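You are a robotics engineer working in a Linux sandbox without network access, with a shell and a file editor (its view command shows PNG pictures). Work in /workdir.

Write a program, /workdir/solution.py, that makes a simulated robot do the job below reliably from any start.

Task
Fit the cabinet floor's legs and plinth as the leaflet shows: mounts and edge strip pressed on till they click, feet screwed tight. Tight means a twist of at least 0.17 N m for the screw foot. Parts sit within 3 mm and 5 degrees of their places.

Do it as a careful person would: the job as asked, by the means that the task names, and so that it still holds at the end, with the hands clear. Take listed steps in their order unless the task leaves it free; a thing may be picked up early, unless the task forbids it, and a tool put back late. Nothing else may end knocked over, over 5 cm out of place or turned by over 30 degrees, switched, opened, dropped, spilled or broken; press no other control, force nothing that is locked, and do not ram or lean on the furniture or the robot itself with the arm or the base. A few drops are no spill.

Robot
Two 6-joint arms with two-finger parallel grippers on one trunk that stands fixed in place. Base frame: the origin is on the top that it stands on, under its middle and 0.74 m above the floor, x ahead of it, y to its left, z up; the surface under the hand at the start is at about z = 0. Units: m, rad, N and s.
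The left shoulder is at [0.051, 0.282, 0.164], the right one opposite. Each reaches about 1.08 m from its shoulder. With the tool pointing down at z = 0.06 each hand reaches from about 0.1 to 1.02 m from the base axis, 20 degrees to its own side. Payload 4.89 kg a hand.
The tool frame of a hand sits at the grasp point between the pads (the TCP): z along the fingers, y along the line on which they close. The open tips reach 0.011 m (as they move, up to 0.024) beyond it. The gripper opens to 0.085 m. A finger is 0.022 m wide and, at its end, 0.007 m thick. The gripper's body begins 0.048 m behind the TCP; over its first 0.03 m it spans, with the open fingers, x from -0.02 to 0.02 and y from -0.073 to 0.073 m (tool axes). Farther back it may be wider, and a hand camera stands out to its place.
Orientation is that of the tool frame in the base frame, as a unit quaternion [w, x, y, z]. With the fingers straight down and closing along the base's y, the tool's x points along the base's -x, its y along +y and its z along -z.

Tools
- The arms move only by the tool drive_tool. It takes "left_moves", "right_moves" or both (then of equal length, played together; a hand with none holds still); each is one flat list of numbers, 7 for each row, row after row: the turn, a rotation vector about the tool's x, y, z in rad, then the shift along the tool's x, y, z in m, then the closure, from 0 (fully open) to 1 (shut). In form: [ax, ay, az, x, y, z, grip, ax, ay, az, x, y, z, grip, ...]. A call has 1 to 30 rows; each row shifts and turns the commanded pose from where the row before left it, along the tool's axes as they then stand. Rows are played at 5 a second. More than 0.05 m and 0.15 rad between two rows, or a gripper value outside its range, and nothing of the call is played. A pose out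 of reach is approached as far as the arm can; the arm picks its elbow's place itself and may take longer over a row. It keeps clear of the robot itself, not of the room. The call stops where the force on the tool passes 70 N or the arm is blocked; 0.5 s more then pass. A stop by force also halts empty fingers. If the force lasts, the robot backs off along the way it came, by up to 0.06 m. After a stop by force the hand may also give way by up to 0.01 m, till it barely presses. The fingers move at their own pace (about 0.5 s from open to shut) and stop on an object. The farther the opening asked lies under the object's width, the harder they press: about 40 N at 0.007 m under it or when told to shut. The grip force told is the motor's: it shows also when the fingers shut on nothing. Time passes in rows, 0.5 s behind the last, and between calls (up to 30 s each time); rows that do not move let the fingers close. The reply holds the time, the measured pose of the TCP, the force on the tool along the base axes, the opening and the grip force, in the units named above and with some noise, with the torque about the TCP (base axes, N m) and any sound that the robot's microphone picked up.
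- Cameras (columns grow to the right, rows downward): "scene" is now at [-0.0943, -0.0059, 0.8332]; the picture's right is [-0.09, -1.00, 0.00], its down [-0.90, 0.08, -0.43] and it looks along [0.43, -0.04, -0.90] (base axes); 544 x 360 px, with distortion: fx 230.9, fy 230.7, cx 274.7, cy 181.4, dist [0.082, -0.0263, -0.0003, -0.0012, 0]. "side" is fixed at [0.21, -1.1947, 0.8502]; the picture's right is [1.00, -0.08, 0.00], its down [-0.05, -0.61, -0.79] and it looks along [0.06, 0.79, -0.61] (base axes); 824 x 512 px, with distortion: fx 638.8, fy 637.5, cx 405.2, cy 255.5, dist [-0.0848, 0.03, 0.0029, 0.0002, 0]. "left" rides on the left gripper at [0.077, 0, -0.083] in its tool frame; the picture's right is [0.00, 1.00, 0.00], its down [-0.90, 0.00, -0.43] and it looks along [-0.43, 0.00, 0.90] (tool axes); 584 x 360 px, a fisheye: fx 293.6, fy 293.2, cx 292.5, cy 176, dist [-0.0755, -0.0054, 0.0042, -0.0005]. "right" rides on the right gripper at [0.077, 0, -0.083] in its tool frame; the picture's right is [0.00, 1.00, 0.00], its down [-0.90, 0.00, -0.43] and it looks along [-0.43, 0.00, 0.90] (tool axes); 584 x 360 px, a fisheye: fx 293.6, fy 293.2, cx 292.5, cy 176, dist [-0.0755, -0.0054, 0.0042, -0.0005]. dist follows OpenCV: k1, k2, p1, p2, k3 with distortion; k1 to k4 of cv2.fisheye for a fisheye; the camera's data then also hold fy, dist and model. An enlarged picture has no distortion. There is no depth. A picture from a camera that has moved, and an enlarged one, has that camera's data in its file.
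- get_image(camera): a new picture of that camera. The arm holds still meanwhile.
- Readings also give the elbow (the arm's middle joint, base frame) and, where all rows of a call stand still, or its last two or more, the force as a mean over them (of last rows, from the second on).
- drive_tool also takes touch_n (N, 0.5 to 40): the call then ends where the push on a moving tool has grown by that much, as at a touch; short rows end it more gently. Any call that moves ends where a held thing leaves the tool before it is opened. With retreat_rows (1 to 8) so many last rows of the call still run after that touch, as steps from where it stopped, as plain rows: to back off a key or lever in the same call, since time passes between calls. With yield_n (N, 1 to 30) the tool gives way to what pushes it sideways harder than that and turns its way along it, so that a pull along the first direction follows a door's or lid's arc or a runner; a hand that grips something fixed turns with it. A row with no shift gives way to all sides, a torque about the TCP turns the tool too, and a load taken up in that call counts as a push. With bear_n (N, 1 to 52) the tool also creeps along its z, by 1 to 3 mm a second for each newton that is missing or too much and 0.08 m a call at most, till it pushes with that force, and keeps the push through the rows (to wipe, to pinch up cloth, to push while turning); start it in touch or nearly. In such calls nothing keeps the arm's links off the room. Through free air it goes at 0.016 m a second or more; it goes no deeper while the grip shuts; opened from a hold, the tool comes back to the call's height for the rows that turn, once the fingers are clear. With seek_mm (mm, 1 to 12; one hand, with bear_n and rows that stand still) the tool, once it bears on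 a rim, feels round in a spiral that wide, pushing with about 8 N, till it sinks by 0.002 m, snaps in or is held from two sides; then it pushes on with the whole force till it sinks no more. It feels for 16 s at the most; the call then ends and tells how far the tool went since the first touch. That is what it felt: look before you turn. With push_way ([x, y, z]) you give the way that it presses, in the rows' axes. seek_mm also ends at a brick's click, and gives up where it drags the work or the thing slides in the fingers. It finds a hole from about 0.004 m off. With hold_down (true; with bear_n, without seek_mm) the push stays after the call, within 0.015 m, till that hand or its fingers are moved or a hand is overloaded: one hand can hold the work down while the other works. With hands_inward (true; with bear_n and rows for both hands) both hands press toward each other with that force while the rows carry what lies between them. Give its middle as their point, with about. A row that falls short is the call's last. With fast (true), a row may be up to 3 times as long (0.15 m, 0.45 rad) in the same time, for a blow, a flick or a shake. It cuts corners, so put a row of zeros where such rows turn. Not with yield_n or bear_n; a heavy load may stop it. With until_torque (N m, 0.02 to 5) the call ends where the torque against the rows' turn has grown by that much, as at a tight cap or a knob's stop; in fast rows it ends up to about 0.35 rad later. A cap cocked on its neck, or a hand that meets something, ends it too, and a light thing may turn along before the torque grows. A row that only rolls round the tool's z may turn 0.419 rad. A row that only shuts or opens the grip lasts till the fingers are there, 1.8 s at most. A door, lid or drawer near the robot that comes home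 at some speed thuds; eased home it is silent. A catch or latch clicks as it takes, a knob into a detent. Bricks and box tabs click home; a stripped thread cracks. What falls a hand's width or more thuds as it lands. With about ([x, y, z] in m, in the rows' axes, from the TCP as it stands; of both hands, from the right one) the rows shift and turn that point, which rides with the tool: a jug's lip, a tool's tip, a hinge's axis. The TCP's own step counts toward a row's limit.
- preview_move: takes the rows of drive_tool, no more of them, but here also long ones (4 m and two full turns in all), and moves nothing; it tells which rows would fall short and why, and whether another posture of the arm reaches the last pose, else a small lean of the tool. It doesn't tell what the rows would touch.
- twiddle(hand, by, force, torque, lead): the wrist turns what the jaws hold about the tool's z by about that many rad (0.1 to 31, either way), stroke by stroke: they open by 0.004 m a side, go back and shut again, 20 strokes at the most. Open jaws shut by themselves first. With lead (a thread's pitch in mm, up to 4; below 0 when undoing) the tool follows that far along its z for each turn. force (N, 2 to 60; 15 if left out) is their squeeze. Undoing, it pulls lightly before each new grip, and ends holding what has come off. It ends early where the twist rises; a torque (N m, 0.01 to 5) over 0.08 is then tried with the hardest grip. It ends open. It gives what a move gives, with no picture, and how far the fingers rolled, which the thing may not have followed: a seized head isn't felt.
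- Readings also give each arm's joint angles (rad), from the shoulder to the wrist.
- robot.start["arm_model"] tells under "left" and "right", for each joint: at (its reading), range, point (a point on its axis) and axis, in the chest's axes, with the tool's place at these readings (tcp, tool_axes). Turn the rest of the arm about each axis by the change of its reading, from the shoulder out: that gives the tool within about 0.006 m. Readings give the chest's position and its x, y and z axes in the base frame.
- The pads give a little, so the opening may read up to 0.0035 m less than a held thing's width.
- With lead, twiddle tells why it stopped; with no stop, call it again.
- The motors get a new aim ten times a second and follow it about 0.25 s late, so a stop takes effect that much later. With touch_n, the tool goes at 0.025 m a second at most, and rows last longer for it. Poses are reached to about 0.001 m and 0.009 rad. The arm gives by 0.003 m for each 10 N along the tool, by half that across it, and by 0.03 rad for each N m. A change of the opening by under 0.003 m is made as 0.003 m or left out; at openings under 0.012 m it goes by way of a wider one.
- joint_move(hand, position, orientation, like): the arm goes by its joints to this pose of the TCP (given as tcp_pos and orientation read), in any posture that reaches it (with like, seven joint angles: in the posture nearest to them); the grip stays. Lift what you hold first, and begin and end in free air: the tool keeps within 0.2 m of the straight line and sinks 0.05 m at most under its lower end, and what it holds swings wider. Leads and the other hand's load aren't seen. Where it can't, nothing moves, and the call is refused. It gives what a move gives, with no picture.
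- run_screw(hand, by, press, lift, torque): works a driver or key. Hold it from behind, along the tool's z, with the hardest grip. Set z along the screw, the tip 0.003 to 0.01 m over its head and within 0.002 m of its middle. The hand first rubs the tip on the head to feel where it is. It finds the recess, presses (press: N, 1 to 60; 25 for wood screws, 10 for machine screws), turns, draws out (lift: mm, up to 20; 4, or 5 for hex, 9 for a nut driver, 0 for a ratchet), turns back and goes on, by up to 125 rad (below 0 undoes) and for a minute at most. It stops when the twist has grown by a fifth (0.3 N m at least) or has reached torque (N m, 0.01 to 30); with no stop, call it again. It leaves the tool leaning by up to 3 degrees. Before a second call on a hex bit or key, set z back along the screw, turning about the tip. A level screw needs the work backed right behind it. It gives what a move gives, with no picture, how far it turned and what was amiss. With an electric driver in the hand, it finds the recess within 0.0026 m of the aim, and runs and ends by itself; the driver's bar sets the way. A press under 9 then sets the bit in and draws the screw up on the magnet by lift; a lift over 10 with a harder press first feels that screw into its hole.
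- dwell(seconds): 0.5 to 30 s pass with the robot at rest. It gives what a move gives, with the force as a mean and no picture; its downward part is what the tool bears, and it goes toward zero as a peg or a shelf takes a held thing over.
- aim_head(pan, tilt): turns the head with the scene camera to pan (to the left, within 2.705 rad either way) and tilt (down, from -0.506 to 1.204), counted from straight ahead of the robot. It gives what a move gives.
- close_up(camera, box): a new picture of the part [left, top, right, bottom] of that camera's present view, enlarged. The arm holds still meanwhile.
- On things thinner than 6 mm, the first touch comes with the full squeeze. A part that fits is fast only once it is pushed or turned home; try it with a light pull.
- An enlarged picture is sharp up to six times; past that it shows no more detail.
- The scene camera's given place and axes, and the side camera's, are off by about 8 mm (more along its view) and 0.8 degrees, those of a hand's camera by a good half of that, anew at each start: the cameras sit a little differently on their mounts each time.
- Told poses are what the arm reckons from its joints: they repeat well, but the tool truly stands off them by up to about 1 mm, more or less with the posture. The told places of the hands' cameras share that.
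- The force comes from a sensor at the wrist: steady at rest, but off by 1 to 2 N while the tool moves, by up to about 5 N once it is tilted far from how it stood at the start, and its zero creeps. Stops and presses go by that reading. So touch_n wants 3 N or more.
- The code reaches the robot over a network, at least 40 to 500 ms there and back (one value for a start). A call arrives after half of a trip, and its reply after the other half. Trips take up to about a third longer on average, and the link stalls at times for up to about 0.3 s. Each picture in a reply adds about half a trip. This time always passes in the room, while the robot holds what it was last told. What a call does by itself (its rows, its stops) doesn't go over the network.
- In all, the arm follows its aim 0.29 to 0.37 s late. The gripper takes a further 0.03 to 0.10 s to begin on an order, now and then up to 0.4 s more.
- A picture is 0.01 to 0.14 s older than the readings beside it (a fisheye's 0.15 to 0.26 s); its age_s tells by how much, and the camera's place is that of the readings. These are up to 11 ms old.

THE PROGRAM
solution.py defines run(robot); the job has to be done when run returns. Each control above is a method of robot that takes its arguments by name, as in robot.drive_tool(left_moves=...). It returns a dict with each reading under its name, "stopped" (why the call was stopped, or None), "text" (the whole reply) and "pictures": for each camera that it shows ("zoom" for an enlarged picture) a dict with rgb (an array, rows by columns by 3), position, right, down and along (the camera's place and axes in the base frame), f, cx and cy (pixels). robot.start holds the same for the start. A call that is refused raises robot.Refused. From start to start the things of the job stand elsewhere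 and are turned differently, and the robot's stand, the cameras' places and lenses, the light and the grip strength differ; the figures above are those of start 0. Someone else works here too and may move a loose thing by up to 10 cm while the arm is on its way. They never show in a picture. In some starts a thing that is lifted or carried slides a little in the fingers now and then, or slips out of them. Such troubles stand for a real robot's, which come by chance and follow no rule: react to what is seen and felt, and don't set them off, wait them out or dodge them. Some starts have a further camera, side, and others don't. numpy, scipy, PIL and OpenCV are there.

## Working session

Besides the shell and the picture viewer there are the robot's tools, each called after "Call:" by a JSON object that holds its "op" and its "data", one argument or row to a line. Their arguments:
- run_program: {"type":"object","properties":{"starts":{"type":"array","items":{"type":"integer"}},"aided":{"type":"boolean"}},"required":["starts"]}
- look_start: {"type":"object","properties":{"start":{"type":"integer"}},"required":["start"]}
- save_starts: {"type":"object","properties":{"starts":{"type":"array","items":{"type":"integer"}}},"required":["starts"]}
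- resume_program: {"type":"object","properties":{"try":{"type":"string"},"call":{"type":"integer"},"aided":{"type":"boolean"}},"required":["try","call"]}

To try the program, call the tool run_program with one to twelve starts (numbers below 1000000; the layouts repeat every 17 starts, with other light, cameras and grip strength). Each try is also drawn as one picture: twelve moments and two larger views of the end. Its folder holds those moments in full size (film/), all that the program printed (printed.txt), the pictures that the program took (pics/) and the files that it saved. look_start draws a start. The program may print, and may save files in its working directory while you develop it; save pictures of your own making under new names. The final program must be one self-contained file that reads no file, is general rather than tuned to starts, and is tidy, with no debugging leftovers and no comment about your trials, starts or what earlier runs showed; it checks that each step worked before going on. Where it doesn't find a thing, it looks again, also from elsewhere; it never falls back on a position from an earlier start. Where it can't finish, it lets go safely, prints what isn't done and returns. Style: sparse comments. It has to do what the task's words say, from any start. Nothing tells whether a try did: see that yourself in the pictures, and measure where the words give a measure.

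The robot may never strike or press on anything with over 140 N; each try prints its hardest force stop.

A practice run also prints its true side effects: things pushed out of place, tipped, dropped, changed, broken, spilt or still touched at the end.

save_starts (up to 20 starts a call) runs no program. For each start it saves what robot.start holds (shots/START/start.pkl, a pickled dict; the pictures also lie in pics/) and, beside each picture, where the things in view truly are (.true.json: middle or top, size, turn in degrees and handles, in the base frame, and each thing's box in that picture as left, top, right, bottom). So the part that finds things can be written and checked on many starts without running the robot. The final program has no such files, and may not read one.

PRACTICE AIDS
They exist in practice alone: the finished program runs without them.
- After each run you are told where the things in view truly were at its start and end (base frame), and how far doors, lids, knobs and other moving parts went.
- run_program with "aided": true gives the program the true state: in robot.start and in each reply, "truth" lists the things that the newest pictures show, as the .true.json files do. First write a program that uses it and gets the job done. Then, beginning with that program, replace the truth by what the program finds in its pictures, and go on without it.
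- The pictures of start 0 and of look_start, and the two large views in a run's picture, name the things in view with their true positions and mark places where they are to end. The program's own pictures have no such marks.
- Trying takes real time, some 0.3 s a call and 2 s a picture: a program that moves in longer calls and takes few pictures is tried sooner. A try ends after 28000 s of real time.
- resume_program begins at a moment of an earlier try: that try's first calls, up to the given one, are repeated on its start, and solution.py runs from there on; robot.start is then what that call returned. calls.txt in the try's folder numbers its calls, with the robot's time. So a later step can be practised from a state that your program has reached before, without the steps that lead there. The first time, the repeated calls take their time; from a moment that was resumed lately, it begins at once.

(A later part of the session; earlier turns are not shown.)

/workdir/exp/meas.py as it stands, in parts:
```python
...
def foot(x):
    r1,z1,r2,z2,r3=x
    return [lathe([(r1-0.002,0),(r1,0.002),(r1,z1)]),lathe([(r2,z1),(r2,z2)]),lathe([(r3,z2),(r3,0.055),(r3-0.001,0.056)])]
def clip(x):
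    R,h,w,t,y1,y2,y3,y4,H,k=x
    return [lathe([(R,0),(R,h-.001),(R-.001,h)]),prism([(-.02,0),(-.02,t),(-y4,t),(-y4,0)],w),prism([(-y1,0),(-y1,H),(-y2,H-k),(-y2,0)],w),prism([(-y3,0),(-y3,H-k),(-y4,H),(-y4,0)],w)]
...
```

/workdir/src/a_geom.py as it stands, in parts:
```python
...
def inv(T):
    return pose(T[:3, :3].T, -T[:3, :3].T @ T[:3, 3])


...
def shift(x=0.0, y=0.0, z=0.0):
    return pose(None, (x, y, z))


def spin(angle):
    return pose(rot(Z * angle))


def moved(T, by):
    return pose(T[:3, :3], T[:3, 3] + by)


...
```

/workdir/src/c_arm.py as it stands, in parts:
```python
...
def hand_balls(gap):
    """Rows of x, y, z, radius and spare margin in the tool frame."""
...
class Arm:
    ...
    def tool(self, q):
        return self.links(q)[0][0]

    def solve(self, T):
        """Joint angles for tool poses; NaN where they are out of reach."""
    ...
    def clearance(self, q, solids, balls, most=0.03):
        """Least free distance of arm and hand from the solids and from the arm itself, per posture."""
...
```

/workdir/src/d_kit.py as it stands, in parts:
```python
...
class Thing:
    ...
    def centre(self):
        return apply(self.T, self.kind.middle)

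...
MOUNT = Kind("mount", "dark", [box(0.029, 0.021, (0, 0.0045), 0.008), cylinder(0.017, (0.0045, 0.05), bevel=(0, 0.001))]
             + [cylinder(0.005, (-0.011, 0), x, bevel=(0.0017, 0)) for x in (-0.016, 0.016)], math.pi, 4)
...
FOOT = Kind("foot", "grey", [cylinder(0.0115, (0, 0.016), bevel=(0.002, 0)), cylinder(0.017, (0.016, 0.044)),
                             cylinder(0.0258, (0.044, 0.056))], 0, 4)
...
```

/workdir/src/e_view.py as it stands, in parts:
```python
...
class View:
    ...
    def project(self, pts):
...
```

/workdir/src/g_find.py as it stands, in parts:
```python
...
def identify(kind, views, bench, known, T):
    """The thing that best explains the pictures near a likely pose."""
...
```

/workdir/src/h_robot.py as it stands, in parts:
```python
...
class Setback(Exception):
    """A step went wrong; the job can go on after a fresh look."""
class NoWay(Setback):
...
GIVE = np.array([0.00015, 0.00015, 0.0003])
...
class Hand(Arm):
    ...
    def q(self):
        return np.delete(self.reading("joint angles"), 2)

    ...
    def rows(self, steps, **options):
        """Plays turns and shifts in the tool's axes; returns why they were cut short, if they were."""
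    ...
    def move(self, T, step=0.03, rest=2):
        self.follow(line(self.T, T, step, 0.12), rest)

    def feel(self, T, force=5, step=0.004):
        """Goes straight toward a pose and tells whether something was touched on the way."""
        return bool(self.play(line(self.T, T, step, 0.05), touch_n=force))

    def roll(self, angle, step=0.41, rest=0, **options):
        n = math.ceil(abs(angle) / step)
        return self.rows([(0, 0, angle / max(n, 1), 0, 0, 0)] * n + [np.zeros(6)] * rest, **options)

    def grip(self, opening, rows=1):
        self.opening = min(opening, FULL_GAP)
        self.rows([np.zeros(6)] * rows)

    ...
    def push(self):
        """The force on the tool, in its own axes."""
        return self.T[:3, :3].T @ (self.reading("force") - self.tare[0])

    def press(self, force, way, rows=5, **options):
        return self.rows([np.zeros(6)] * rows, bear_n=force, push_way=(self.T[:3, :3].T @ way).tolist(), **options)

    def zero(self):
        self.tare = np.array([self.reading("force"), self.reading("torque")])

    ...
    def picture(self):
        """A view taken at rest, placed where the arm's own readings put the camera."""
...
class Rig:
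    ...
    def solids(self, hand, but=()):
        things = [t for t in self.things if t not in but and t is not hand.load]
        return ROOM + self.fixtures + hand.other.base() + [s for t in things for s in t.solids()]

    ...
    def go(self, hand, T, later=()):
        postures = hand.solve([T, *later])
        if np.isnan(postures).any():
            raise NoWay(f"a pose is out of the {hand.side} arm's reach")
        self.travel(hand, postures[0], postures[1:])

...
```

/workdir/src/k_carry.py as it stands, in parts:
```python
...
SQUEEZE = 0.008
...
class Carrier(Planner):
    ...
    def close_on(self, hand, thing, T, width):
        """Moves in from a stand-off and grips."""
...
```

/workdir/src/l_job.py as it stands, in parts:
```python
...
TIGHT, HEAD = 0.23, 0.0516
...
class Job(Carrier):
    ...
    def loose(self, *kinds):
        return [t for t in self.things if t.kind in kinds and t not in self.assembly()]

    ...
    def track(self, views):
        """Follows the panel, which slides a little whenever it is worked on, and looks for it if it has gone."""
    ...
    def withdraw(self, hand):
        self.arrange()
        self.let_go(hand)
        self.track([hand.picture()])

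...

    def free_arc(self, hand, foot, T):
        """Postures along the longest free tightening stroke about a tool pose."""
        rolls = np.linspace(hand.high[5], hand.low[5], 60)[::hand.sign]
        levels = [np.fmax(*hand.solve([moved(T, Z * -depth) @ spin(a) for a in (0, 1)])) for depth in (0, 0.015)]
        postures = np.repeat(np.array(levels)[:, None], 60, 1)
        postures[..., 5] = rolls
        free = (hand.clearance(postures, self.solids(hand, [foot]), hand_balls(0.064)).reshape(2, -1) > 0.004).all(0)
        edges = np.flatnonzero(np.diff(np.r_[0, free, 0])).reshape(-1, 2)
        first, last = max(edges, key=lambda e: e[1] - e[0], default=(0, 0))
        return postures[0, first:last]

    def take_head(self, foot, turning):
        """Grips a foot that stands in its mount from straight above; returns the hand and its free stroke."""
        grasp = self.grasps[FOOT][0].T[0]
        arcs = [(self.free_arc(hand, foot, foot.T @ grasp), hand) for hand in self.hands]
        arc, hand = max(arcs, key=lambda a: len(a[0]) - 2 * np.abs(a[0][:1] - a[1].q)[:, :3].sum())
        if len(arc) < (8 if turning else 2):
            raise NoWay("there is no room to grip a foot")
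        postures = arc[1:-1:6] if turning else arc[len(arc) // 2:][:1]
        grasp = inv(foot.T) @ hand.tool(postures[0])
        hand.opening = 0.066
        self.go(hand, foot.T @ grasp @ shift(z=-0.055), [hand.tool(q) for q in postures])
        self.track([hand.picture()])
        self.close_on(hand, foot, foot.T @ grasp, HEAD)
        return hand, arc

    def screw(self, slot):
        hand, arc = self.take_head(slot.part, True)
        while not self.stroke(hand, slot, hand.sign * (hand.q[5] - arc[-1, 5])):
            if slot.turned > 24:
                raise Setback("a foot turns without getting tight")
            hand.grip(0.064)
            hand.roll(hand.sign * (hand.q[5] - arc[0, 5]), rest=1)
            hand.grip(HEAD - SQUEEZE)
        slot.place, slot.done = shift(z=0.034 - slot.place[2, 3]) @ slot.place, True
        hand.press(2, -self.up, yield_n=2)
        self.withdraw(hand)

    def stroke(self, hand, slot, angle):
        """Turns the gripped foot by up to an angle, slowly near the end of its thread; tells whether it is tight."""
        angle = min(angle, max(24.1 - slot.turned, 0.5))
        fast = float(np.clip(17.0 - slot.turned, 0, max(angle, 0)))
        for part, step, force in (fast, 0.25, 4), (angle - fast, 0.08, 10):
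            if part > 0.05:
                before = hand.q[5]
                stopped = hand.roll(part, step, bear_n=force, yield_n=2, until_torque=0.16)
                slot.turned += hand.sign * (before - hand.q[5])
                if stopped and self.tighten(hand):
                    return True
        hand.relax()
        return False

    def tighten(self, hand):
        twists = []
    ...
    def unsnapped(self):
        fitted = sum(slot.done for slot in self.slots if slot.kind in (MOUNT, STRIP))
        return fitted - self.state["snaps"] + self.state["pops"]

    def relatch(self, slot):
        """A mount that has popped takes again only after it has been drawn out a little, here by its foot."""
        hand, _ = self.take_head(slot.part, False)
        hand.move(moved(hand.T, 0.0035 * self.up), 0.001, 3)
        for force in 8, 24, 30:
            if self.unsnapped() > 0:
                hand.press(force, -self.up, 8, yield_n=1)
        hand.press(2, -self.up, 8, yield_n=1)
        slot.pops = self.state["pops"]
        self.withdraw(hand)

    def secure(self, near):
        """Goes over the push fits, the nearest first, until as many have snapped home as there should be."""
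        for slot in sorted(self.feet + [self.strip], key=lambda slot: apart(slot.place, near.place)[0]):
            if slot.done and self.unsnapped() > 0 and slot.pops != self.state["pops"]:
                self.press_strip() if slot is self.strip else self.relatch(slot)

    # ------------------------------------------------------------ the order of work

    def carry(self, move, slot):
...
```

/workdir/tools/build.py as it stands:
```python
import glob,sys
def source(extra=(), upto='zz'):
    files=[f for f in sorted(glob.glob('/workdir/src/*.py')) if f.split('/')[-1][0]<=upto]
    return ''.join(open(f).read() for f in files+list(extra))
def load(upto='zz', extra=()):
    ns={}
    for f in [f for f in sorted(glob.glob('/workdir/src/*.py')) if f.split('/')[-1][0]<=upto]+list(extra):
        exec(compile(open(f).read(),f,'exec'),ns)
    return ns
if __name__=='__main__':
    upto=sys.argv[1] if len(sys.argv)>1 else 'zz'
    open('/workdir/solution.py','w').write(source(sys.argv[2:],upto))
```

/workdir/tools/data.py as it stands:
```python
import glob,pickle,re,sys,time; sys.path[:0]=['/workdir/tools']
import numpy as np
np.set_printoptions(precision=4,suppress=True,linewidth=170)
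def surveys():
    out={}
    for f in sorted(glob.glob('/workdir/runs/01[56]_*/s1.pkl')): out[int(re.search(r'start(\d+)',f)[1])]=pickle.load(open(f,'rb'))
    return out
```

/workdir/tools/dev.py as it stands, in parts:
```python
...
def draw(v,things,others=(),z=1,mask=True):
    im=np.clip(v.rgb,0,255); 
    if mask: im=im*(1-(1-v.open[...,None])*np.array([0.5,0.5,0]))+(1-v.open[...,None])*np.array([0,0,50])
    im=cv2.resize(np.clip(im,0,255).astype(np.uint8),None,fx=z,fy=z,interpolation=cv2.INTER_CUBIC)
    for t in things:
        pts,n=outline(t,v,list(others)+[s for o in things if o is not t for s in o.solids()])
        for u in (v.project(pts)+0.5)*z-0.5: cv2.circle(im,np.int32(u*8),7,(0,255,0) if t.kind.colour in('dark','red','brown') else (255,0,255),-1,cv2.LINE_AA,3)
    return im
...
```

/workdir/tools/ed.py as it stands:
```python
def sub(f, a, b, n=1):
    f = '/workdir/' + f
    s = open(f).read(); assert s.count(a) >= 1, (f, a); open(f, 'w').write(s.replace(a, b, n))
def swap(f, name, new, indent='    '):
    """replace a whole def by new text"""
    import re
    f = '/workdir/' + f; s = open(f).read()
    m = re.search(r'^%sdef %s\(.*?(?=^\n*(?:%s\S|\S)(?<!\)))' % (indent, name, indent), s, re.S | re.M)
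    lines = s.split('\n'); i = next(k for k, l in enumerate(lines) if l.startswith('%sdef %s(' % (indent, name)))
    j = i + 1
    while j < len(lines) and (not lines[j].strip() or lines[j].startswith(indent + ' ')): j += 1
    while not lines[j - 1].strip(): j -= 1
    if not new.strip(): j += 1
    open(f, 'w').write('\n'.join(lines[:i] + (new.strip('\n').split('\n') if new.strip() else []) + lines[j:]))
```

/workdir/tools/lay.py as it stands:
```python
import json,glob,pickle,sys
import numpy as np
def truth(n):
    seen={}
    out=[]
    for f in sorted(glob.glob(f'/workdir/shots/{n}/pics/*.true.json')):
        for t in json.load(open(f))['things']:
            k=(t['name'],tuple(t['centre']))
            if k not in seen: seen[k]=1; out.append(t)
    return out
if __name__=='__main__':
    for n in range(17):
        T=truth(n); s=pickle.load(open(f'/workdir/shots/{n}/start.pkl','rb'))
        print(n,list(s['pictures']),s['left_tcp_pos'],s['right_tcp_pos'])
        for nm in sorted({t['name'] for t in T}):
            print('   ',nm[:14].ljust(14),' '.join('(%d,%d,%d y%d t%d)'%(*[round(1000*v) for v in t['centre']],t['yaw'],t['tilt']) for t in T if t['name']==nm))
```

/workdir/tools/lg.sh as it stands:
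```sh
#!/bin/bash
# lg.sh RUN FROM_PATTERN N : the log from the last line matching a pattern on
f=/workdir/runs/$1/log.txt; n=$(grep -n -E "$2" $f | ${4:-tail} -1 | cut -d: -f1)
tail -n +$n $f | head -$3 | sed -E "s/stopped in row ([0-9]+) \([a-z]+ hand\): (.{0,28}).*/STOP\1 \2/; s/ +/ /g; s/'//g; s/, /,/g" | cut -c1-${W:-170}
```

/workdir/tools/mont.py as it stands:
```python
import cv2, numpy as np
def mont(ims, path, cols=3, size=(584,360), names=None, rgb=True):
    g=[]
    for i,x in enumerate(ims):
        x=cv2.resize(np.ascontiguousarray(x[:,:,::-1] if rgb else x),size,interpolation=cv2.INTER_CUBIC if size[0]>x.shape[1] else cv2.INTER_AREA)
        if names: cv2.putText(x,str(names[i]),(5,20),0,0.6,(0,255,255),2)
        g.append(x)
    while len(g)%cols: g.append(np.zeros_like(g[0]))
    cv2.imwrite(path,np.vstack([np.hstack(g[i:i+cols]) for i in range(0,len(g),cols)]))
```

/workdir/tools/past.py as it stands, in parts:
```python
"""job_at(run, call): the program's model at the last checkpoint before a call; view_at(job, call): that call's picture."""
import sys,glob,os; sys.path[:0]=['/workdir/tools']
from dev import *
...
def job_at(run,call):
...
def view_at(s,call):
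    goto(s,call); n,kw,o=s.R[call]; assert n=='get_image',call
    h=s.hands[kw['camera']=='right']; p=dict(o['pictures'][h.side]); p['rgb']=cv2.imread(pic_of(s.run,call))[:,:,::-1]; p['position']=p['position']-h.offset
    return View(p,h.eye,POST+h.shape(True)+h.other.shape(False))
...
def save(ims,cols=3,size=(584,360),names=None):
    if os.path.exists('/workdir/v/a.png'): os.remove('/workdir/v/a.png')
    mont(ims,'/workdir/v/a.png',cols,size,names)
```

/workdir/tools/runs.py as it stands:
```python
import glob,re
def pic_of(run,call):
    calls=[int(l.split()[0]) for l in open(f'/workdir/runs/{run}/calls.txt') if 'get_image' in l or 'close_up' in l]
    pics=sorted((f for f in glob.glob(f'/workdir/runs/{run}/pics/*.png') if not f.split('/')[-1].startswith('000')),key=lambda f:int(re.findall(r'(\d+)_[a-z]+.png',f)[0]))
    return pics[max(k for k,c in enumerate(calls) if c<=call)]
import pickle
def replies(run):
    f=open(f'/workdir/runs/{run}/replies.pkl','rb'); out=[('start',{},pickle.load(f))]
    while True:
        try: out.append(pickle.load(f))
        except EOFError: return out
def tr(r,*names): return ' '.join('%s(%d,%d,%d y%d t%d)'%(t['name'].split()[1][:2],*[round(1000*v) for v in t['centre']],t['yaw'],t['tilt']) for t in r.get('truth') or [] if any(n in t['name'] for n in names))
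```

```bash
cd /workdir && cat > /tmp/e1.py <<'EOF'
import sys; sys.path.insert(0,'/workdir/tools')
from ed import *
f='src/l_job.py'
swap(f,'free_arc','''
    def free_arc(self, hand, foot, T, depth):
        """Postures along the longest tightening stroke about a tool pose that is free down to a depth."""
        rolls = np.linspace(hand.high[5], hand.low[5], 60)[::hand.sign]
        levels = [np.fmax(*hand.solve([moved(T, Z * -down) @ spin(a) for a in (0, 1)])) for down in (0, depth)]
        postures = np.repeat(np.array(levels)[:, None], 60, 1)
        postures[..., 5] = rolls
        free = (hand.clearance(postures, self.solids(hand, [foot]), hand_balls(0.064)).reshape(2, -1) > 0.004).all(0)
        edges = np.flatnonzero(np.diff(np.r_[0, free, 0])).reshape(-1, 2)
        first, last = max(edges, key=lambda e: e[1] - e[0], default=(0, 0))
        return postures[0, first:last]
''')
swap(f,'take_head','''
    def hover(self, foot, depth, turning):
        """Brings a hand straight above a foot in its mount; returns it, its free stroke and its grip on the head."""
        grasp = self.grasps[FOOT][0].T[0]
        arcs = [(self.free_arc(hand, foot, foot.T @ grasp, depth), hand) for hand in self.hands]
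        arc, hand = max(arcs, key=lambda a: len(a[0]) - 2 * np.abs(a[0][:1] - a[1].q)[:, :3].sum())
        if len(arc) < (8 if turning else 1):
            raise NoWay("there is no room to grip a foot")
        postures = arc[1:-1:6] if turning else arc[len(arc) // 2:][:1]
        grasp = inv(foot.T) @ hand.tool(postures[0])
        hand.opening = 0.066
        self.go(hand, foot.T @ grasp @ shift(z=-0.055), [hand.tool(q) for q in postures])
        self.track([hand.picture()])
        return hand, arc, foot.T @ grasp
''')
swap(f,'screw','''
    def screw(self, slot):
        hand, arc, T = self.hover(slot.part, 0.015, True)
        self.close_on(hand, slot.part, T, HEAD)
        while not self.stroke(hand, slot, hand.sign * (hand.q[5] - arc[-1, 5])):
            if slot.turned > 24:
                raise Setback("a foot turns without getting tight")
            spring = hand.push() * GIVE * Z
            hand.grip(0.064)
            hand.rows([(0, 0, 0, *spring)])
            hand.roll(hand.sign * (hand.q[5] - arc[0, 5]), rest=1)
            hand.grip(HEAD - SQUEEZE)
        slot.place, slot.done = shift(z=0.034 - slot.place[2, 3]) @ slot.place, True
        self.withdraw(hand)
''')
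swap(f,'stroke','''
    def stroke(self, hand, slot, angle):
        """Turns the gripped foot by up to an angle, slowly near the end of its thread; tells whether it is tight.
        The push is kept until the fingers open, so that the mount cannot rise."""
        angle = min(angle, max(24.1 - slot.turned, 0.5))
        fast = float(np.clip(17.0 - slot.turned, 0, max(angle, 0)))
        for part, step, force in (fast, 0.25, 8), (angle - fast, 0.08, 10):
            if part > 0.05:
                before = hand.q[5]
                stopped = hand.roll(part, step, bear_n=force, until_torque=0.16)
                slot.turned += hand.sign * (before - hand.q[5])
                if stopped and self.tighten(hand):
                    return True
        return False
''')
swap(f,'relatch','''
    def relatch(self, slot):
        """A mount that has popped takes again once the fingers, reaching past its foot, lift it and push it home."""
        hand, _, T = self.hover(slot.part, 0.04, False)
        hand.exit = hand.T
        hand.move(T @ shift(z=-0.01))
        hand.feel(T @ shift(z=0.04), 4)
        hand.zero()
        hand.grip(HEAD - SQUEEZE)
        hand.move(moved(hand.T, 0.0035 * self.up), 0.001, 3)
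        for force in 8, 18, 25, 32:
            if self.unsnapped() > 0 or force < 10:
                hand.press(force, -self.up, 6, yield_n=1)
        hand.press(2, -self.up, 6, yield_n=1)
        slot.pops = self.state["pops"]
        hand.grip(0.07, 2)
        hand.move(T)
        self.withdraw(hand)
''')
EOF
python /tmp/e1.py; grep -n "take_head" src/*.py; tools/lg.sh 031_start7 "SETBACK" 3 2>/dev/null | head -5; grep -n -E "SETBACK|next_move|survey" runs/031_start7/log.txt | cut -c1-330 | head -30
```

```text
 359 #161 review SETBACK a mount is not where it was
 362 #163 look (240.0,-320.0,20.0) True 
 362 #163 search mount True 
7:  135 #46 survey pa84(309.8,-109.3,12) bo80(340.2,60.6,46.8) le93(642,-216,133.3) bl75(300.4,181.7,13) bl71(301,-482.6,13) mo90(172.5,253.6,19.8) mo88(445.6,-577.6,19.7) mo85(414,139.4,19.8) mo76(219.5,-381.8,30.6) st73(340.1,-360.3,7.7) cl79(544.8,217.2,13.9) fo89(293.9,341,28.1) fo88(366.7,-594.5,28.2) fo87(90.3,105.1,27.6) 
8:  135 #46 next_move right mount (172.5,253.6,19.8) cost 3.9 w34 lean 0,63 detour to (574.8,-628.9,11.1) 
15:  171 #60 next_move right mount (579.1,-622.1,27.2) cost 1.5 w34 lean 17,15 FINAL to (404.6,-40.5,21.2) 
33:  219 #87 next_move right mount (445.6,-577.6,19.7) cost 3.8 w34 lean 22,44 detour to (514.8,-608.9,11.1) 
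40:  250 #100 next_move right mount (519.6,-600.4,27.4) cost 1.5 w34 lean 17,15 FINAL to (421.8,-143.3,21.2) 
58:  289 #125 next_move left mount (414.0,139.4,19.8) cost 4.4 w34 lean 34,62 FINAL to (197.5,-76.2,21.7) 
76:  339 #152 next_move left mount (219.5,-381.8,30.6) cost 4.3 w34 lean 33,48 detour to (645.2,91.1,11.1) 
81:  352 #157 next_move NONE 
84:  359 #161 review SETBACK a mount is not where it was
87:  362 #163 next_move right mount (217.5,-387.5,27.5) cost 3.6 w34 lean 27,34 detour to (631.1,105.2,11.1) 
92:  376 #168 next_move NONE 
96:  384 #172 next_move NONE 
100:  392 #176 next_move right mount (219.7,-387.2,25.7) cost 22.8 w58 lean 17,20 detour to (529.7,-583.2,21.3) 
105:  401 #180 next_move NONE 
109:  407 #183 next_move NONE 
113:  415 #187 next_move NONE 
117:  422 #191 next_move NONE 
```

```bash
cd /workdir && sed -n 76,120p runs/031_start7/log.txt | cut -c1-170; python - <<'EOF'
import sys; sys.path.insert(0,'/workdir/tools')
from runs import replies
R=replies('031_start7')
print([ (c,R[c][1]['camera']) for c in range(150,195) if R[c][0]=='get_image'])
for c in (154,157,166,168):
    if R[c][0]=='get_image': print(c,[(t['name'],t['centre'],t.get('yaw'),t.get('tilt')) for t in R[c][2].get('truth',[]) if 'mount' in t['name'] or 'strip' in t['name']])
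EOF
```

```text
  339 #152 next_move left mount (219.5,-381.8,30.6) cost 4.3 w34 lean 33,48 detour to (645.2,91.1,11.1) 
  352 #157 look (219.5,-381.8,30.6) True 
  352 #157 review err (4.0,-3.4,-3.7) yaw 70.0 tilt 105.2/112 
  352 #157 inspect err (4.0,-3.4,-3.7) yaw 70.0 tilt 105.2/112 
  352 #157 take False gap 48.3 
  352 #157 next_move NONE 
  355 #159 look (222.0,-390.4,23.3) True 
  359 #161 look (222.0,-390.4,23.3) True 
  359 #161 review SETBACK a mount is not where it was
  362 #163 look (240.0,-320.0,20.0) True 
  362 #163 search mount True 
  362 #163 next_move right mount (217.5,-387.5,27.5) cost 3.6 w34 lean 27,34 detour to (631.1,105.2,11.1) 
  376 #168 look (217.5,-387.5,27.5) True 
  376 #168 review err (0.9,-1.1,-2.4) yaw 74.9 tilt 105.2/112 
  376 #168 inspect err (0.9,-1.1,-2.4) yaw 74.9 tilt 105.2/112 
  376 #168 take False gap 47.6 
  376 #168 next_move NONE 
  380 #170 look (218.9,-388.1,24.6) True 
  384 #172 look (218.9,-388.1,24.6) True 
  384 #172 review err (3.8,-0.3,1.6) yaw -84.5 tilt 107.8/112 
  384 #172 next_move NONE 
  388 #174 look (221.8,-387.3,28.6) True 
  392 #176 look (221.8,-387.3,28.6) True 
  392 #176 review err (1.7,-0.2,-1.3) yaw -15.7 tilt 98.3/112 
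  392 #176 next_move right mount (219.7,-387.2,25.7) cost 22.8 w58 lean 17,20 detour to (529.7,-583.2,21.3) 
  401 #180 look (219.7,-387.2,25.7) True 
  401 #180 review err (3.9,-0.8,-2.3) yaw 71.7 tilt 105.0/112 
  401 #180 inspect err (3.9,-0.8,-2.3) yaw 71.7 tilt 105.0/112 
  401 #180 take False gap 72.0 
  401 #180 next_move NONE 
  401 #181 look (221.9,-387.8,24.7) True 
  407 #183 look (221.9,-387.8,24.7) True 
  407 #183 review err (0.5,-1.7,-3.1) yaw 72.5 tilt 104.9/112 
  407 #183 next_move NONE 
  411 #185 look (218.5,-388.7,23.9) True 
  415 #187 look (218.5,-388.7,23.9) True 
  415 #187 review err (4.6,-0.8,-2.0) yaw 71.7 tilt 104.8/112 
  415 #187 next_move NONE 
  419 #189 look (222.6,-387.8,25.0) True 
  422 #191 look (222.6,-387.8,25.0) True 
  422 #191 review err (5.0,-0.4,-1.7) yaw 73.1 tilt 104.7/112 
  422 #191 next_move NONE 
  422 #192 look (223.0,-387.4,25.3) True 
  429 #194 look (223.0,-387.4,25.3) True 
  429 #194 review err (6.0,-1.3,-1.9) yaw 70.0 tilt 104.4/112 
[(152, 'left'), (155, 'left'), (157, 'left'), (159, 'left'), (161, 'left'), (163, 'left'), (166, 'right'), (168, 'right'), (170, 'right'), (172, 'right'), (174, 'right'), (176, 'right'), (178, 'right'), (180, 'right'), (181, 'right'), (183, 'right'), (185, 'right'), (187, 'right'), (189, 'right'), (191, 'right'), (192, 'right'), (194, 'right')]
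157 [('leg mount', [0.405, -0.041, 0.041], -170.0, 0), ('leg mount', [0.422, -0.144, 0.041], -170.0, 0), ('leg mount', [0.198, -0.076, 0.041], -170.0, 0), ('leg mount', [0.218, -0.387, 0.027], -53.0, 112), ('plinth edge strip', [0.34, -0.36, 0.008], 0.0, 0)]
166 [('leg mount', [0.405, -0.041, 0.041], -170.0, 0), ('leg mount', [0.422, -0.144, 0.041], -170.0, 0), ('leg mount', [0.198, -0.076, 0.041], -170.0, 0), ('leg mount', [0.218, -0.387, 0.027], -53.0, 112), ('plinth edge strip', [0.34, -0.36, 0.008], 0.0, 0)]
168 [('leg mount', [0.405, -0.041, 0.041], -170.0, 0), ('leg mount', [0.422, -0.144, 0.041], -170.0, 0), ('leg mount', [0.198, -0.076, 0.041], -170.0, 0), ('leg mount', [0.218, -0.387, 0.027], -53.0, 112), ('plinth edge strip', [0.34, -0.36, 0.008], 0.0, 0)]
```

```bash
cd /workdir && cat src/g_find.py && cat tools/dev.py | head -60
```

```text
# ---------------------------------------------------------------- finding things by their silhouettes

def level_grid(centre, cell, half):
    x, y = np.meshgrid(*(np.arange(-n, n + 1) * cell for n in half))
    return np.add(centre, np.dstack([x, y, 0 * x]))


def find_bench(views):
    """The rectangle of the plane z = 0 that holds the most bench and the least of anything else."""
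    grid = level_grid((0.35, 0, 0), 0.01, (65, 100)).reshape(-1, 3)
    seen = shown = 0
    for view in views:
        uv = view.project(grid)
        clear = sample(view.open, uv)
        seen, shown = seen + clear, shown + clear * sample(view.colour("bench"), uv)
    votes, options = (shown - 0.35 * seen) / np.maximum(seen, 1), []
    for angle in np.radians(np.arange(-44, 46, 2)):
        cells = np.int32((grid @ rot(Z * angle))[:, :2] / 0.01 + 150.5)
        table = np.bincount(cells @ (300, 1), votes, 300 * 300).reshape(300, 300)
        spans = [(0, 300), (120, 180)]
        for axis in 0, 1, 0, 1:
            total = np.r_[0, np.cumsum(np.moveaxis(table, axis, 0)[:, slice(*spans[1 - axis])].sum(1))]
            end = (total - np.minimum.accumulate(total)).argmax()
            spans[axis] = end - total[end::-1].argmin(), end
        options.append((table[slice(*spans[0]), slice(*spans[1])].sum(), angle, (np.array(spans) - 150.5) * 0.01))
    _, angle, (x, y) = max(options, key=lambda o: o[0])
    return box(x + (0.01, -0.01), y + (0.01, -0.01), 1).at(spin(angle))


class Layers:
    """What the views show of one colour, laid on a level grid through the height of a kind of thing."""

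    def __init__(self, kind, views, bench, known, centre, span):
        self.kind, self.cell = kind, min(0.001 + kind.radius / 50, 0.006) * (2 if np.max(span) > 0.3 else 1)
        self.centre = np.array([*centre[:2], apply(kind.rests[0], kind.middle)[2]])
        self.half, self.span = int((1.4 * kind.radius + 0.012) / self.cell), np.int32(np.broadcast_to(span, 2) / self.cell)
        grid = level_grid(self.centre, self.cell, self.span + self.half)
        known = [t for t in known if t.kind is not BLOCK and (t.kind is not PANEL or kind.colour not in ("dark", "red"))]
        self.layers = []
        for view in views:
            camera, uv = view.T[:3, 3], view.project(grid)
            far, height = np.linalg.norm(grid - camera, axis=2), camera[2] - self.centre[2]
            weight = sample(view.open, uv) * above(height / far, 0.5, 0.1) * 0.4 / far
            if height > self.centre[2] + 0.05 and weight.max() > 0.1:
                weight *= bench.distance(camera + (grid - camera) * camera[2] / height) < 0
                for things, grow in (known, 0.002), ([t for t in known if t.kind in (LEAFLET, CARTON)], 0.015):
                    weight *= cv2.dilate(self.shadow(things, camera, far.shape), None, iterations=math.ceil(grow / self.cell)) == 0
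                weight = np.float32(weight)
                self.layers.append((camera, weight, weight * sample(view.colour(kind.colour), uv)))
        self.layers = sorted(self.layers, key=lambda layer: -layer[1].sum())[:4 if np.max(span) < 0.3 else None]

    def shadow(self, things, camera, shape):
        mask = np.zeros(shape, np.uint8)
        for thing in things:
            for pts in thing.kind.corners:
                p = apply(thing.T, pts) - camera
                p = camera + p * ((self.centre[2] - camera[2]) / np.minimum(p[:, 2:], -0.03))
                p = (p - self.centre)[:, :2] / self.cell + (shape[1] // 2, shape[0] // 2)
                cv2.fillConvexPoly(mask, cv2.convexHull(np.int32(p * 16)), 1, cv2.LINE_8, 4)
        return mask

    def merge(self):
        weight, shown = (sum(layer[k] for layer in self.layers) for k in (1, 2))
        seen = np.minimum(weight / 0.5, 1)
        self.layers = [(self.centre + 100 * Z, seen, seen * (shown / (weight + 1e-6)) ** 2)]

    def overlap(self, T):
        """For each shift of the pose over the grid, how well the silhouettes cover the colour, from 0 to 1."""
        thing, size = Thing(self.kind, moved(T, self.centre * (1, 1, 0))), 2 * self.half + 1
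        both = either = least = 0
        for camera, weight, shown in self.layers:
            mask = np.float32(self.shadow([thing], camera, (size, size)))
            rim = cv2.dilate(mask, None, iterations=int((0.008 + self.kind.radius / 20) / self.cell))
            mask = (mask + cv2.erode(mask, None)) / 2
            both = both + cv2.matchTemplate(shown, mask, cv2.TM_CCORR)
            either = either + cv2.matchTemplate(weight, mask, cv2.TM_CCORR) + cv2.matchTemplate(shown, rim - mask, cv2.TM_CCORR)
            least += 0.6 * mask.sum() / len(self.layers)
        return both / np.maximum(either, least + 1)

    def best(self, poses):
        """The score and pose of the best match among the poses and all their shifts."""
        scores = np.array([self.overlap(T) for T in poses])
        return self.pick(poses, scores)[:2]

    def slide(self, T):
        """The pose, moved along the thing's length to where it covers the most of the colour."""
        reach, length = int(0.35 / self.cell), round(2 * self.kind.radius / self.cell)
        pts = apply(T, self.kind.middle + np.outer(np.arange(-reach, reach + 1) * self.cell, X))
        cells = (pts - self.centre)[:, :2] / self.cell + self.span + self.half
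        votes = sum(sample(shown - 0.5 * weight, cells) for _, weight, shown in self.layers)
        cover = np.convolve(votes, np.ones(length), "same")
        return T @ shift(self.cell * (np.flatnonzero(cover > cover.max() - 0.5).mean() - reach - (1 - length % 2) / 2))

    def pick(self, poses, scores):
        k, row, col = np.unravel_index(scores.argmax(), scores.shape)
        x, y = self.centre[:2] + ((col, row) - self.span) * self.cell
        return scores.max(), moved(poses[k], (x, y, 0)), row, col


def turned(kind, rest, arc):
    """The rest at headings so close that the thing's ends move by arc from one to the next."""
    period = kind.period if abs(rest[2, 2]) > 0.999 else 2 * math.pi
    n = max(1, round(period * kind.radius / arc))
    return [spin(period * k / n) @ rest for k in range(n)]


def spots(kind, views, bench, known, count):
    """Likely poses of a kind of thing anywhere on the bench, the best first."""
    layers = Layers(kind, views, bench, known, (0.36, 0), (0.46, 0.8))
    if not layers.layers:
        return []
    layers.merge()
    poses = turned(kind, kind.rests[0], 0.04 if kind.radius < 0.1 or kind is LEAFLET else 0.012)
    scores, out = np.array([layers.overlap(T) for T in poses]), []
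    while len(out) < count + 6:
        score, T, row, col = layers.pick(poses, scores)
        if score < 0.12:
            break
        out.append(T)
        n = int(min(1.1 * kind.radius, 0.1) / layers.cell)
        scores[:, max(0, row - n):row + n, max(0, col - n):col + n] = 0
    return out


def facing_views(thing, views, most=5):
    ways = [view.T[:3, 3] - thing.centre() for view in views]
    near = sorted(range(len(views)), key=lambda k: np.linalg.norm(ways[k]))
    return [views[k] for k in near if unit(ways[k])[2] > 0.4][:most + 3]


def refine(thing, views, bench, known):
    """The thing as fitted to the views, with a score from 0 to 1; it keeps its tilt unless it clearly lies askew."""
    fits, axes = [], rot(Z * yaw_of(thing.T))
    for tilt, lift in [(0.008, 0.0008)] + [(0.15, 0.004)] * (thing.kind in (MOUNT, CLIP, FOOT, STRIP)):
        seen = Thing(thing.kind, thing.T)
        seen.views = views
        spread = [0.008 if thing.kind is STRIP else tilt, tilt, 0.2, 0.005, 0.005, lift]
        counts = fit([seen], views, [s for t in known for s in t.solids()], spread, 0.006, axes)
        layers = Layers(thing.kind, views, bench, known, seen.centre(), 0)
        if counts.any() and layers.layers:
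            seen.score = 0.6 * layers.best([moved(seen.T, seen.centre() * (-1, -1, 0))])[0] + 0.4 * support(counts)
            seen.backing = support(counts[:1])
        fits.append(seen)
        if seen.score > 0.85:
            break
    return max(fits, key=lambda t: t.score + 0.04 * (t is fits[0]))


def identify(kind, views, bench, known, T):
    """The thing that best explains the pictures near a likely pose."""
    look = lambda T, span: Layers(kind, views, bench, known, apply(T, kind.middle), span)
    layers = look(T, 0.012 + kind.radius * (0.5 if kind is STRIP else 0.2))
    if not layers.layers:
        return Thing(kind, T)
    if kind.radius < 0.05:
        below = [t.T[2, 3] + t.kind.corners[0][:, 2].max() for t in known if t.kind in (PANEL, BLOCK)
                 and t.solids()[0].distance(layers.centre * (1, 1, 0) + 0.01 * Z) < 0]
        rests = kind.rests + [moved(rest, Z * level) for level in below[:1] for rest in kind.rests[:5]]
        trials = sorted((layers.best(turned(kind, rest, 0.012)) for rest in rests), key=lambda t: -t[0])
        trials = [t for t in trials[:3] if t[0] > trials[0][0] - 0.12]
    else:
        for step in (0.15, 0.05, 0.02) if kind is LEAFLET else (0.04, 0.015):
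            ends = (0, math.pi) if step > 0.1 else (0,)
            trials = [layers.best([spin(yaw_of(T) + k * step + end) @ kind.rests[0] for k in range(-3, 4) for end in ends])]
            T = layers.slide(trials[0][1]) if kind is STRIP else trials[0][1]
            trials, layers = [(trials[0][0], T)], look(T, 0.03)
    things = [Thing(kind, T, score) for score, T in trials]
    if kind not in (LEAFLET, CARTON):
        things = [refine(t, facing_views(t, views), bench, known) if t.score > 0.3 else t for t in things]
    return max(things, key=lambda t: t.score)


def find(kind, views, bench, known, count):
    """Up to count things of a kind that are not among the known ones."""
    found = []
    for T in spots(kind, views, bench, known, count):
        sure = [t for t in found if t.score > 0.76]
        if len(sure) >= count:
            break
        thing = identify(kind, views, bench, known + sure, T)
        rivals = [t for t in found if np.linalg.norm(thing.centre() - t.centre()) < min(0.8 * kind.radius, 0.1)]
        if thing.score > max([0.3] + [t.score for t in rivals]):
            found = [t for t in found if t not in rivals] + [thing]
    return sorted(found, key=lambda t: -t.score)[:count + 1]
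import sys,os; sys.path[:0]=['/workdir/tools']
from data import *
from mont import mont
import build; globals().update(build.load())
from lay import truth
KINDS={'cabinet':PANEL,'leg mount':MOUNT,'plinth clip':CLIP,'screw foot':FOOT,'plinth board':BOARD,'plinth edge':STRIP}
def true_things(tr):
    out=[]
    for t in tr:
        for k,K in KINDS.items():
            if t['name'].startswith(k):
                T=flat_pose(*t['centre'],math.radians(t['yaw']))@pose(tipped(t['tilt']))@shift(*-K.middle)
                if not any(o.kind is K and np.linalg.norm(o.centre()-t['centre'])<0.012 for o in out): out.append(Thing(K,T))
    return out
def robot_mask(arms,q,side,gap=FULL_GAP):
    out=[capsule((0,0,0),(-0.1,0,0.85),0.045),capsule((0,0,0.01),(0,0,0.08),0.05)]
    for s,a in arms.items():
        T,links=a.links(q[s])
        out+=[capsule(p[0],r[0],rad*0.85) for p,r,rad in links[:9 if s!=side else 6]]+[capsule(a.shoulder*(1,1,0.1),a.shoulder,0.065)]
        b=ROUGH_HAND if s!=side else hand_balls(gap)
        out+=[Solid(T[0]@shift(*r[:3]),(0,0,0),grow=r[3]) for r in b if r[0]<0.04 or s!=side]
    return out
def survey_views(n,d):
    st=pickle.load(open(f'/workdir/shots/{n%17}/start.pkl','rb')); arms={s:Arm(s,st) for s in('left','right')}; eyes={s:Eye() for s in arms}
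    V=[View(p,eyes[p['side']],robot_mask(arms,p['q'],p['side'])) for p in d['views']]
    for v,p in zip(V,d['views']): v.tag=p['tag']
    return V,eyes
def draw(v,things,others=(),z=1,mask=True):
    im=np.clip(v.rgb,0,255); 
    if mask: im=im*(1-(1-v.open[...,None])*np.array([0.5,0.5,0]))+(1-v.open[...,None])*np.array([0,0,50])
    im=cv2.resize(np.clip(im,0,255).astype(np.uint8),None,fx=z,fy=z,interpolation=cv2.INTER_CUBIC)
    for t in things:
        pts,n=outline(t,v,list(others)+[s for o in things if o is not t for s in o.solids()])
        for u in (v.project(pts)+0.5)*z-0.5: cv2.circle(im,np.int32(u*8),7,(0,255,0) if t.kind.colour in('dark','red','brown') else (255,0,255),-1,cv2.LINE_AA,3)
    return im
def calibrated(n,d):
    st=pickle.load(open(f'/workdir/shots/{n%17}/start.pkl','rb')); arms={s:Arm(s,st) for s in('left','right')}; eyes={s:Eye() for s in arms}
    for s,T in pickle.load(open('/workdir/exp/eyes.pkl','rb'))[n].items(): eyes[s].T=T
    V=[View(p,eyes[p['side']],robot_mask(arms,p['q'],p['side'])) for p in d['views']]
    for v,p in zip(V,d['views']): v.tag=p['tag']
    return V
def ortho(V,z,x=(-0.1,0.85),y=(-0.75,0.75),res=0.001,grid=0.05):
    gy,gx=np.meshgrid(np.arange(y[1],y[0],-res),np.arange(x[1],x[0],-res)); P=np.dstack([gx,gy,0*gx+z]); acc=0; W=1e-9
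    for v in V:
        uv=v.project(P); w=sample(v.open,uv)*(0.4/np.linalg.norm(P-v.T[:3,3],axis=2))**12*((v.T[2,3]-z)/np.linalg.norm(P-v.T[:3,3],axis=2))**20
        acc=acc+sample(v.rgb,uv)*w[...,None]; W=W+w[...,None]
    im=(acc/W).astype(np.uint8)
    if grid:
        for a in np.arange(math.ceil(x[0]/grid)*grid,x[1],grid):
            r=int(round((x[1]-a)/res)); im[min(r,len(im)-1),::4]=(0,0,255); cv2.putText(im,'%d'%round(a*1000),(0,r),0,0.35,(0,0,255))
        for b in np.arange(math.ceil(y[0]/grid)*grid,y[1],grid):
            c=int(round((y[1]-b)/res)); im[::4,min(c,im.shape[1]-1)]=(0,0,255); cv2.putText(im,'%d'%round(b*1000),(c,10),0,0.35,(0,0,255))
    return im
def plan_picture(V,things,bench=None,res=0.0025,x=(-0.1,0.85),y=(-0.85,0.85)):
    im=ortho(V,0.02,x,y,res,0); px=lambda p: np.int32(np.column_stack([(y[1]-p[:,1])/res,(x[1]-p[:,0])/res]))
    if bench is not None: cv2.polylines(im,[cv2.convexHull(px(bench.corners()))],True,(255,255,0))
    for t in things:
        for c in t.kind.corners: cv2.polylines(im,[cv2.convexHull(px(apply(t.T,c)))],True,(255,0,255))
        cv2.putText(im,t.kind.name[:2]+('%d'%(100*t.score) if hasattr(t,'score') else ''),px(t.centre()[None])[0]+(8,-8),0,0.4,(0,0,255))
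    return im
```

```bash
cd /workdir && cat src/d_kit.py src/f_fit.py
```

```text
# ---------------------------------------------------------------- the kit and its surroundings

class Kind:
    """A shape with its colour, the turn after which it looks the same, and how many there are."""

    def __init__(self, name, colour, solids, period, count=1, sides=None):
        self.name, self.colour, self.solids, self.period, self.count = name, colour, solids, period, count
        self.sides = sides or colour
        self.corners = [s.corners() for s in solids]
        pts = np.vstack(self.corners)
        self.middle = (pts.min(0) + pts.max(0)) / 2
        self.radius = np.linalg.norm(pts - self.middle, axis=1).max()
        self.edges = np.vstack([s.edges(0.0015 if self.radius < 0.1 else 0.003) for s in solids])
        self.rests = [self.resting(np.eye(3))]
        self.stable = list(self.rests)

    def resting(self, R, level=0.0):
        """The pose, centred over the origin, in which the thing touches a level surface."""
        T = pose(R, -R @ self.middle)
        return moved(T, Z * (level - apply(T, np.vstack(self.corners))[:, 2].min()))

    def balls(self, T):
        """Small balls over the thing's surface, for checking the way while it is carried."""
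        pts = self.edges[:, 0]
        pts = pts[np.unique(np.floor(pts / 0.012 + 0.5), axis=0, return_index=True)[1]]
        return np.column_stack([apply(T, pts), np.tile((0.0015, 0.001), (len(pts), 1))])


class Thing:
    def __init__(self, kind, T, score=0.0):
        self.kind, self.T, self.views, self.score, self.backing = kind, T, [], score, 0.0

    def centre(self):
        return apply(self.T, self.kind.middle)

    def solids(self, grow=0.0):
        return [s.at(self.T, grow) for s in self.kind.solids]


def tipped(degrees, roll=0.0):
    return rot(X * math.radians(degrees)) @ rot(Z * math.radians(roll))


SEATS = [(x, y) for y in (-0.052, 0.052) for x in (-0.105, 0.105)]
HOLES = [(x + side, y) for x, y in SEATS for side in (-0.016, 0.016)]

PANEL = Kind("panel", "white", [box(0.15, 0.1, (-0.018, 0))], 2 * math.pi)
MOUNT = Kind("mount", "dark", [box(0.029, 0.021, (0, 0.0045), 0.008), cylinder(0.017, (0.0045, 0.05), bevel=(0, 0.001))]
             + [cylinder(0.005, (-0.011, 0), x, bevel=(0.0017, 0)) for x in (-0.016, 0.016)], math.pi, 4)
CLIP = Kind("clip", "red", [cylinder(0.022, (0, 0.022)), box(0.012, (-0.0486, -0.018), (0, 0.0035)),
                            box(0.012, (-0.0317, -0.028), (0, 0.03)), box(0.012, (-0.049, -0.0448), (0, 0.03))],
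            2 * math.pi, 2)
FOOT = Kind("foot", "grey", [cylinder(0.0115, (0, 0.016), bevel=(0.002, 0)), cylinder(0.017, (0.016, 0.044)),
                             cylinder(0.0258, (0.044, 0.056))], 0, 4)
BOARD = Kind("board", "brown", [box(0.148, 0.006, (0, 0.078))], math.pi)
STRIP = Kind("strip", "grey", [box(0.1515, 0.00925, (0, 0.015))], math.pi, sides="pale")
BLOCK = Kind("block", "wood", [box(0.079, 0.079, (0, 0.024))], math.pi / 2, 2)
CARTON = Kind("carton", "grey", [box(0.055, 0.04, (0, 0.06))], math.pi)
LEAFLET = Kind("leaflet", "grey", [box(0.21, 0.002, (0, 0.297)).at(pose(tipped(-27), (0, -0.095, 0.001))),
                                   box(0.21, 0.0965, (0, 0.004))], 2 * math.pi)
STAND = [box(0.108, 0.021, (-0.008, 0.02))]
PROP = [box(0.21, (0.02, 0.1), (0, 0.22)), box(0.21, (-0.035, 0.1), (0, 0.11))]

# The ways in which each thing may lie, the usual ones first.
PANEL.rests = [PANEL.resting(np.eye(3), 0.003)]
BOARD.rests = [BOARD.resting(np.eye(3), 0.008)] + BOARD.rests
FOOT.rests += [FOOT.resting(tipped(72)), FOOT.resting(tipped(180))]
MOUNT.rests = [MOUNT.resting(tipped(95)), MOUNT.resting(tipped(0), 0.013), MOUNT.resting(tipped(32)),
               MOUNT.resting(tipped(105, 90)), MOUNT.resting(tipped(180)), MOUNT.resting(tipped(90), 0.011)]
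CLIP.rests += [CLIP.resting(tipped(172)), CLIP.resting(tipped(90) @ rot(Z * 1.37)), CLIP.resting(tipped(90) @ rot(Z * -1.37))]
MOUNT.stable, FOOT.stable = [MOUNT.rests[0], MOUNT.rests[2]], FOOT.rests


def panel_edges():
    """The top's rim, seen from behind or against the brown front, and the holes."""
    rim = PANEL.edges[(PANEL.edges[:, 0, 2] > -1e-6)]
    rim[rim[:, 0, 1] < -0.0999, 1] = -Z
    way = ring(1, 0, 16)
    return np.vstack([rim] + [np.stack([0.0056 * way + (x, y, 0), 0 * way - Z, 0 * way + Z, -way, np.cross(Z, way)], 1)
                              for x, y in HOLES])


PANEL.edges = panel_edges()
BLOCK.edges = BLOCK.edges[BLOCK.edges[:, 0, 2] > 0.0239]
BLOCK.edges[:, 1:3] = Z, -Z


# ---------------------------------------------------------------- fitting a shape to the edges in pictures

def outline(thing, view, others):
    """The visible points of a thing's outline, with the outward way of each in the picture."""
    camera, e = view.T[:3, 3], thing.kind.edges
    facing = np.einsum("ijk,ik->ij", e[:, 1:3], apply(inv(thing.T), camera) - e[:, 0]) > 0
    e = e[facing[:, 0] != facing[:, 1]] @ thing.T[:3, :3].T
    pts = e[:, 0] + thing.T[:3, 3]
    if len(pts):
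        uv = view.project(pts)
        keep = np.unique(np.floor(uv / 3) @ (1, 4096), return_index=True)[1]
        keep = keep[sample(view.open, uv[keep]) > 0.99]
        e, pts = e[keep], pts[keep]
    out = unit(np.cross(camera - pts, e[:, 4]))
    out *= np.sign((out * e[:, 3]).sum(1))[:, None]
    keep = ~hidden(pts, camera, others)
    if len(thing.kind.solids) > 1:
        keep &= ~hidden(pts + 0.0012 * out, camera, thing.solids(), np.arange(-0.06, 0.06, 0.003))
    pts, along, out = pts[keep], unit(e[keep, 4]), out[keep]
    uv = view.project(pts)
    normal = unit((view.project(pts + 1e-4 * along) - uv)[:, ::-1] * (1, -1))
    return pts, normal * np.sign(((view.project(pts + 1e-4 * out) - uv) * normal).sum(1))[:, None]


def find_edges(view, pts, normal, colour, reach):
    """Offset, in pixels along each normal, of the best step out of the colour; NaN where there is none."""
    reach = np.clip(reach * view.focal[0] / np.linalg.norm(pts - view.T[:3, 3], axis=1, keepdims=True), 2.5, 30)
    s = np.arange(-int(reach.max()) - 4, int(reach.max()) + 5)
    uv = view.project(pts)[:, None] + normal[:, None] * s[:, None]
    step = np.linalg.norm(np.gradient(sample(view.rgb, uv), axis=1), axis=2)
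    inside, clear = sample(view.colour(colour), uv), sample(view.open, uv)
    before, after = (np.roll(inside, 2 * k, 1) + np.roll(inside, 3 * k, 1) for k in (1, -1))
    peak = (step >= np.roll(step, 1, 1)) & (step > np.roll(step, -1, 1)) & (np.abs(s) <= reach) & (clear > 0.99)
    score = peak * np.sqrt(step) * before / 2 * (1 - 0.35 * after) * np.exp(-0.7 * (s / reach) ** 2)
    i, j = np.arange(len(pts)), np.clip(score.argmax(1), 1, len(s) - 2)
    a, b, c = step[i, j - 1], step[i, j], step[i, j + 1]
    return np.where((score[i, j] > 0.5) & (b > 2.5), s[j] + (a - c) / np.minimum(2 * (a - 2 * b + c), -1e-6), np.nan), reach[:, 0]


def fit(things, views, others, spread, reach=0.008, axes=np.eye(3), eyes=()):
    """Moves the things as one body onto their edges. spread is the doubt beforehand: three turns and three
    shifts in the given axes. Any eyes are calibrated as well. Returns, for each view, the points that were
    looked for and those that were found."""
    first = 6 + 6 * len(eyes)
    doubt = np.r_[spread, [0.01, 0.01, 0.01, 0.005, 0.005, 0.005] * len(eyes), [0.0004, 0.0004, 0.0004, 0.4] * len(views)]
    x, counts = np.zeros(len(doubt)), np.zeros((len(views), 2))
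    for stage, span in enumerate(reach * np.array([1, 0.7, 0.4, 0.2, 0.1, 0.1])):
        rows, misses, scales, weights, owner = [], [], [], [], []
        pivot = things[0].centre()
        counts[:] = 0
        for k, view in enumerate(views):
            for thing in things:
                pts, normal = outline(thing, view, others + [s for t in things if t is not thing for s in t.solids()])
                if len(pts) < 3:
                    continue
                slope = np.column_stack([((view.project(pts + 1e-5 * d) - view.project(pts)) * normal).sum(1) * 1e5
                                         for d in np.eye(3)])
                miss, pixels = find_edges(view, pts, normal, thing.kind.sides, span)
                J = np.zeros((len(pts), len(x)))
                J[:, :6] = np.hstack([np.cross(pts - pivot, slope) @ axes, slope @ axes])
                if view.eye in eyes:
                    R, at = view.T[:3, :3], 6 + 6 * eyes.index(view.eye)
                    J[:, at:at + 6] = -np.hstack([np.cross(pts - view.T[:3, 3], slope) @ R, slope @ R])
                J[:, first + 4 * k:][:, :4] = np.column_stack([slope, np.full(len(pts), thing is things[0])])
                ok = ~np.isnan(miss)
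                counts[k, 0] += len(pts)
                rows.append(J[ok])
                misses.append((miss - J[:, first:] @ x[first:])[ok])
                scales.append(np.maximum(0.25 * pixels[ok], 0.6))
                weights.append(np.full(ok.sum(), 4 * min(1, 40 / len(pts))))
                owner.append(np.full(ok.sum(), k))
        if not rows:
            break
        J, miss, scale, weight, owner = map(np.concatenate, (rows, misses, scales, weights, owner))
        step = np.zeros(len(x))
        for _ in range(5):
            w = weight * (0.6 / scale) ** 2 / (1 + ((miss - J @ step) / scale) ** 2)
            step = np.linalg.solve(J.T @ (J * w[:, None]) + np.diag(doubt ** -2), J.T @ (w * miss) - x / doubt ** 2)
        x += step
        counts[:, 1] = np.bincount(owner, np.abs(miss - J @ step) < 1.2, len(views))
        change = shift(*pivot) @ pose(rot(axes @ step[:3]), axes @ step[3:6]) @ shift(*-pivot)
        for thing in things:
            thing.T = change @ thing.T
        for eye, d in zip(eyes, step[6:first].reshape(-1, 6)):
            eye.T = eye.T @ pose(rot(d[:3]), d[3:])
    return counts


def support(counts):
    return counts[:, 1].sum() / (counts[:, 0].sum() + 5)
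```

```bash
cd /workdir && cat > exp/q1.py <<'EOF'
import sys; sys.path.insert(0,'/workdir/tools')
from past import *
s=job_at('031_start7',157)
m=[t for t in s.loose(MOUNT)][0]
ims=[];names=[]
for pair in (155,157),(166,168),(170,172):
    V=[view_at(s,c) for c in pair]
    seen=identify(MOUNT,V,s.top,[t for t in s.things if t is not m],m.T)
    print(pair,seen.score,np.round(seen.centre()*1000,1),np.round(seen.T[:3,:3].T,2).tolist())
    for v,c in zip(V,pair):
        im=draw(v,[seen],z=4,mask=False); u=np.int32(v.project(seen.centre()[None])[0]*4)
        im=np.pad(im,((240,240),(240,240),(0,0)))
        ims.append(im[u[1]:u[1]+480,u[0]:u[0]+480]); names.append(str(c))
save(ims,3,(480,480),names)
EOF
OMP_NUM_THREADS=1 python exp/q1.py
```

```text
(155, 157) 0.6405527380946415 [ 222.  -390.4   23.3] [[-0.25, -0.08, 0.97], [-0.29, 0.96, 0.0], [-0.92, -0.28, -0.26]]
(166, 168) 0.7283600406987326 [ 219.4 -388.    25.4] [[-0.19, -0.24, 0.95], [-0.41, 0.9, 0.14], [-0.89, -0.37, -0.27]]
(170, 172) 0.7037645934876942 [ 219.7 -387.4   26.2] [[0.37, -0.92, 0.1], [-0.18, 0.03, 0.98], [-0.91, -0.38, -0.15]]
```

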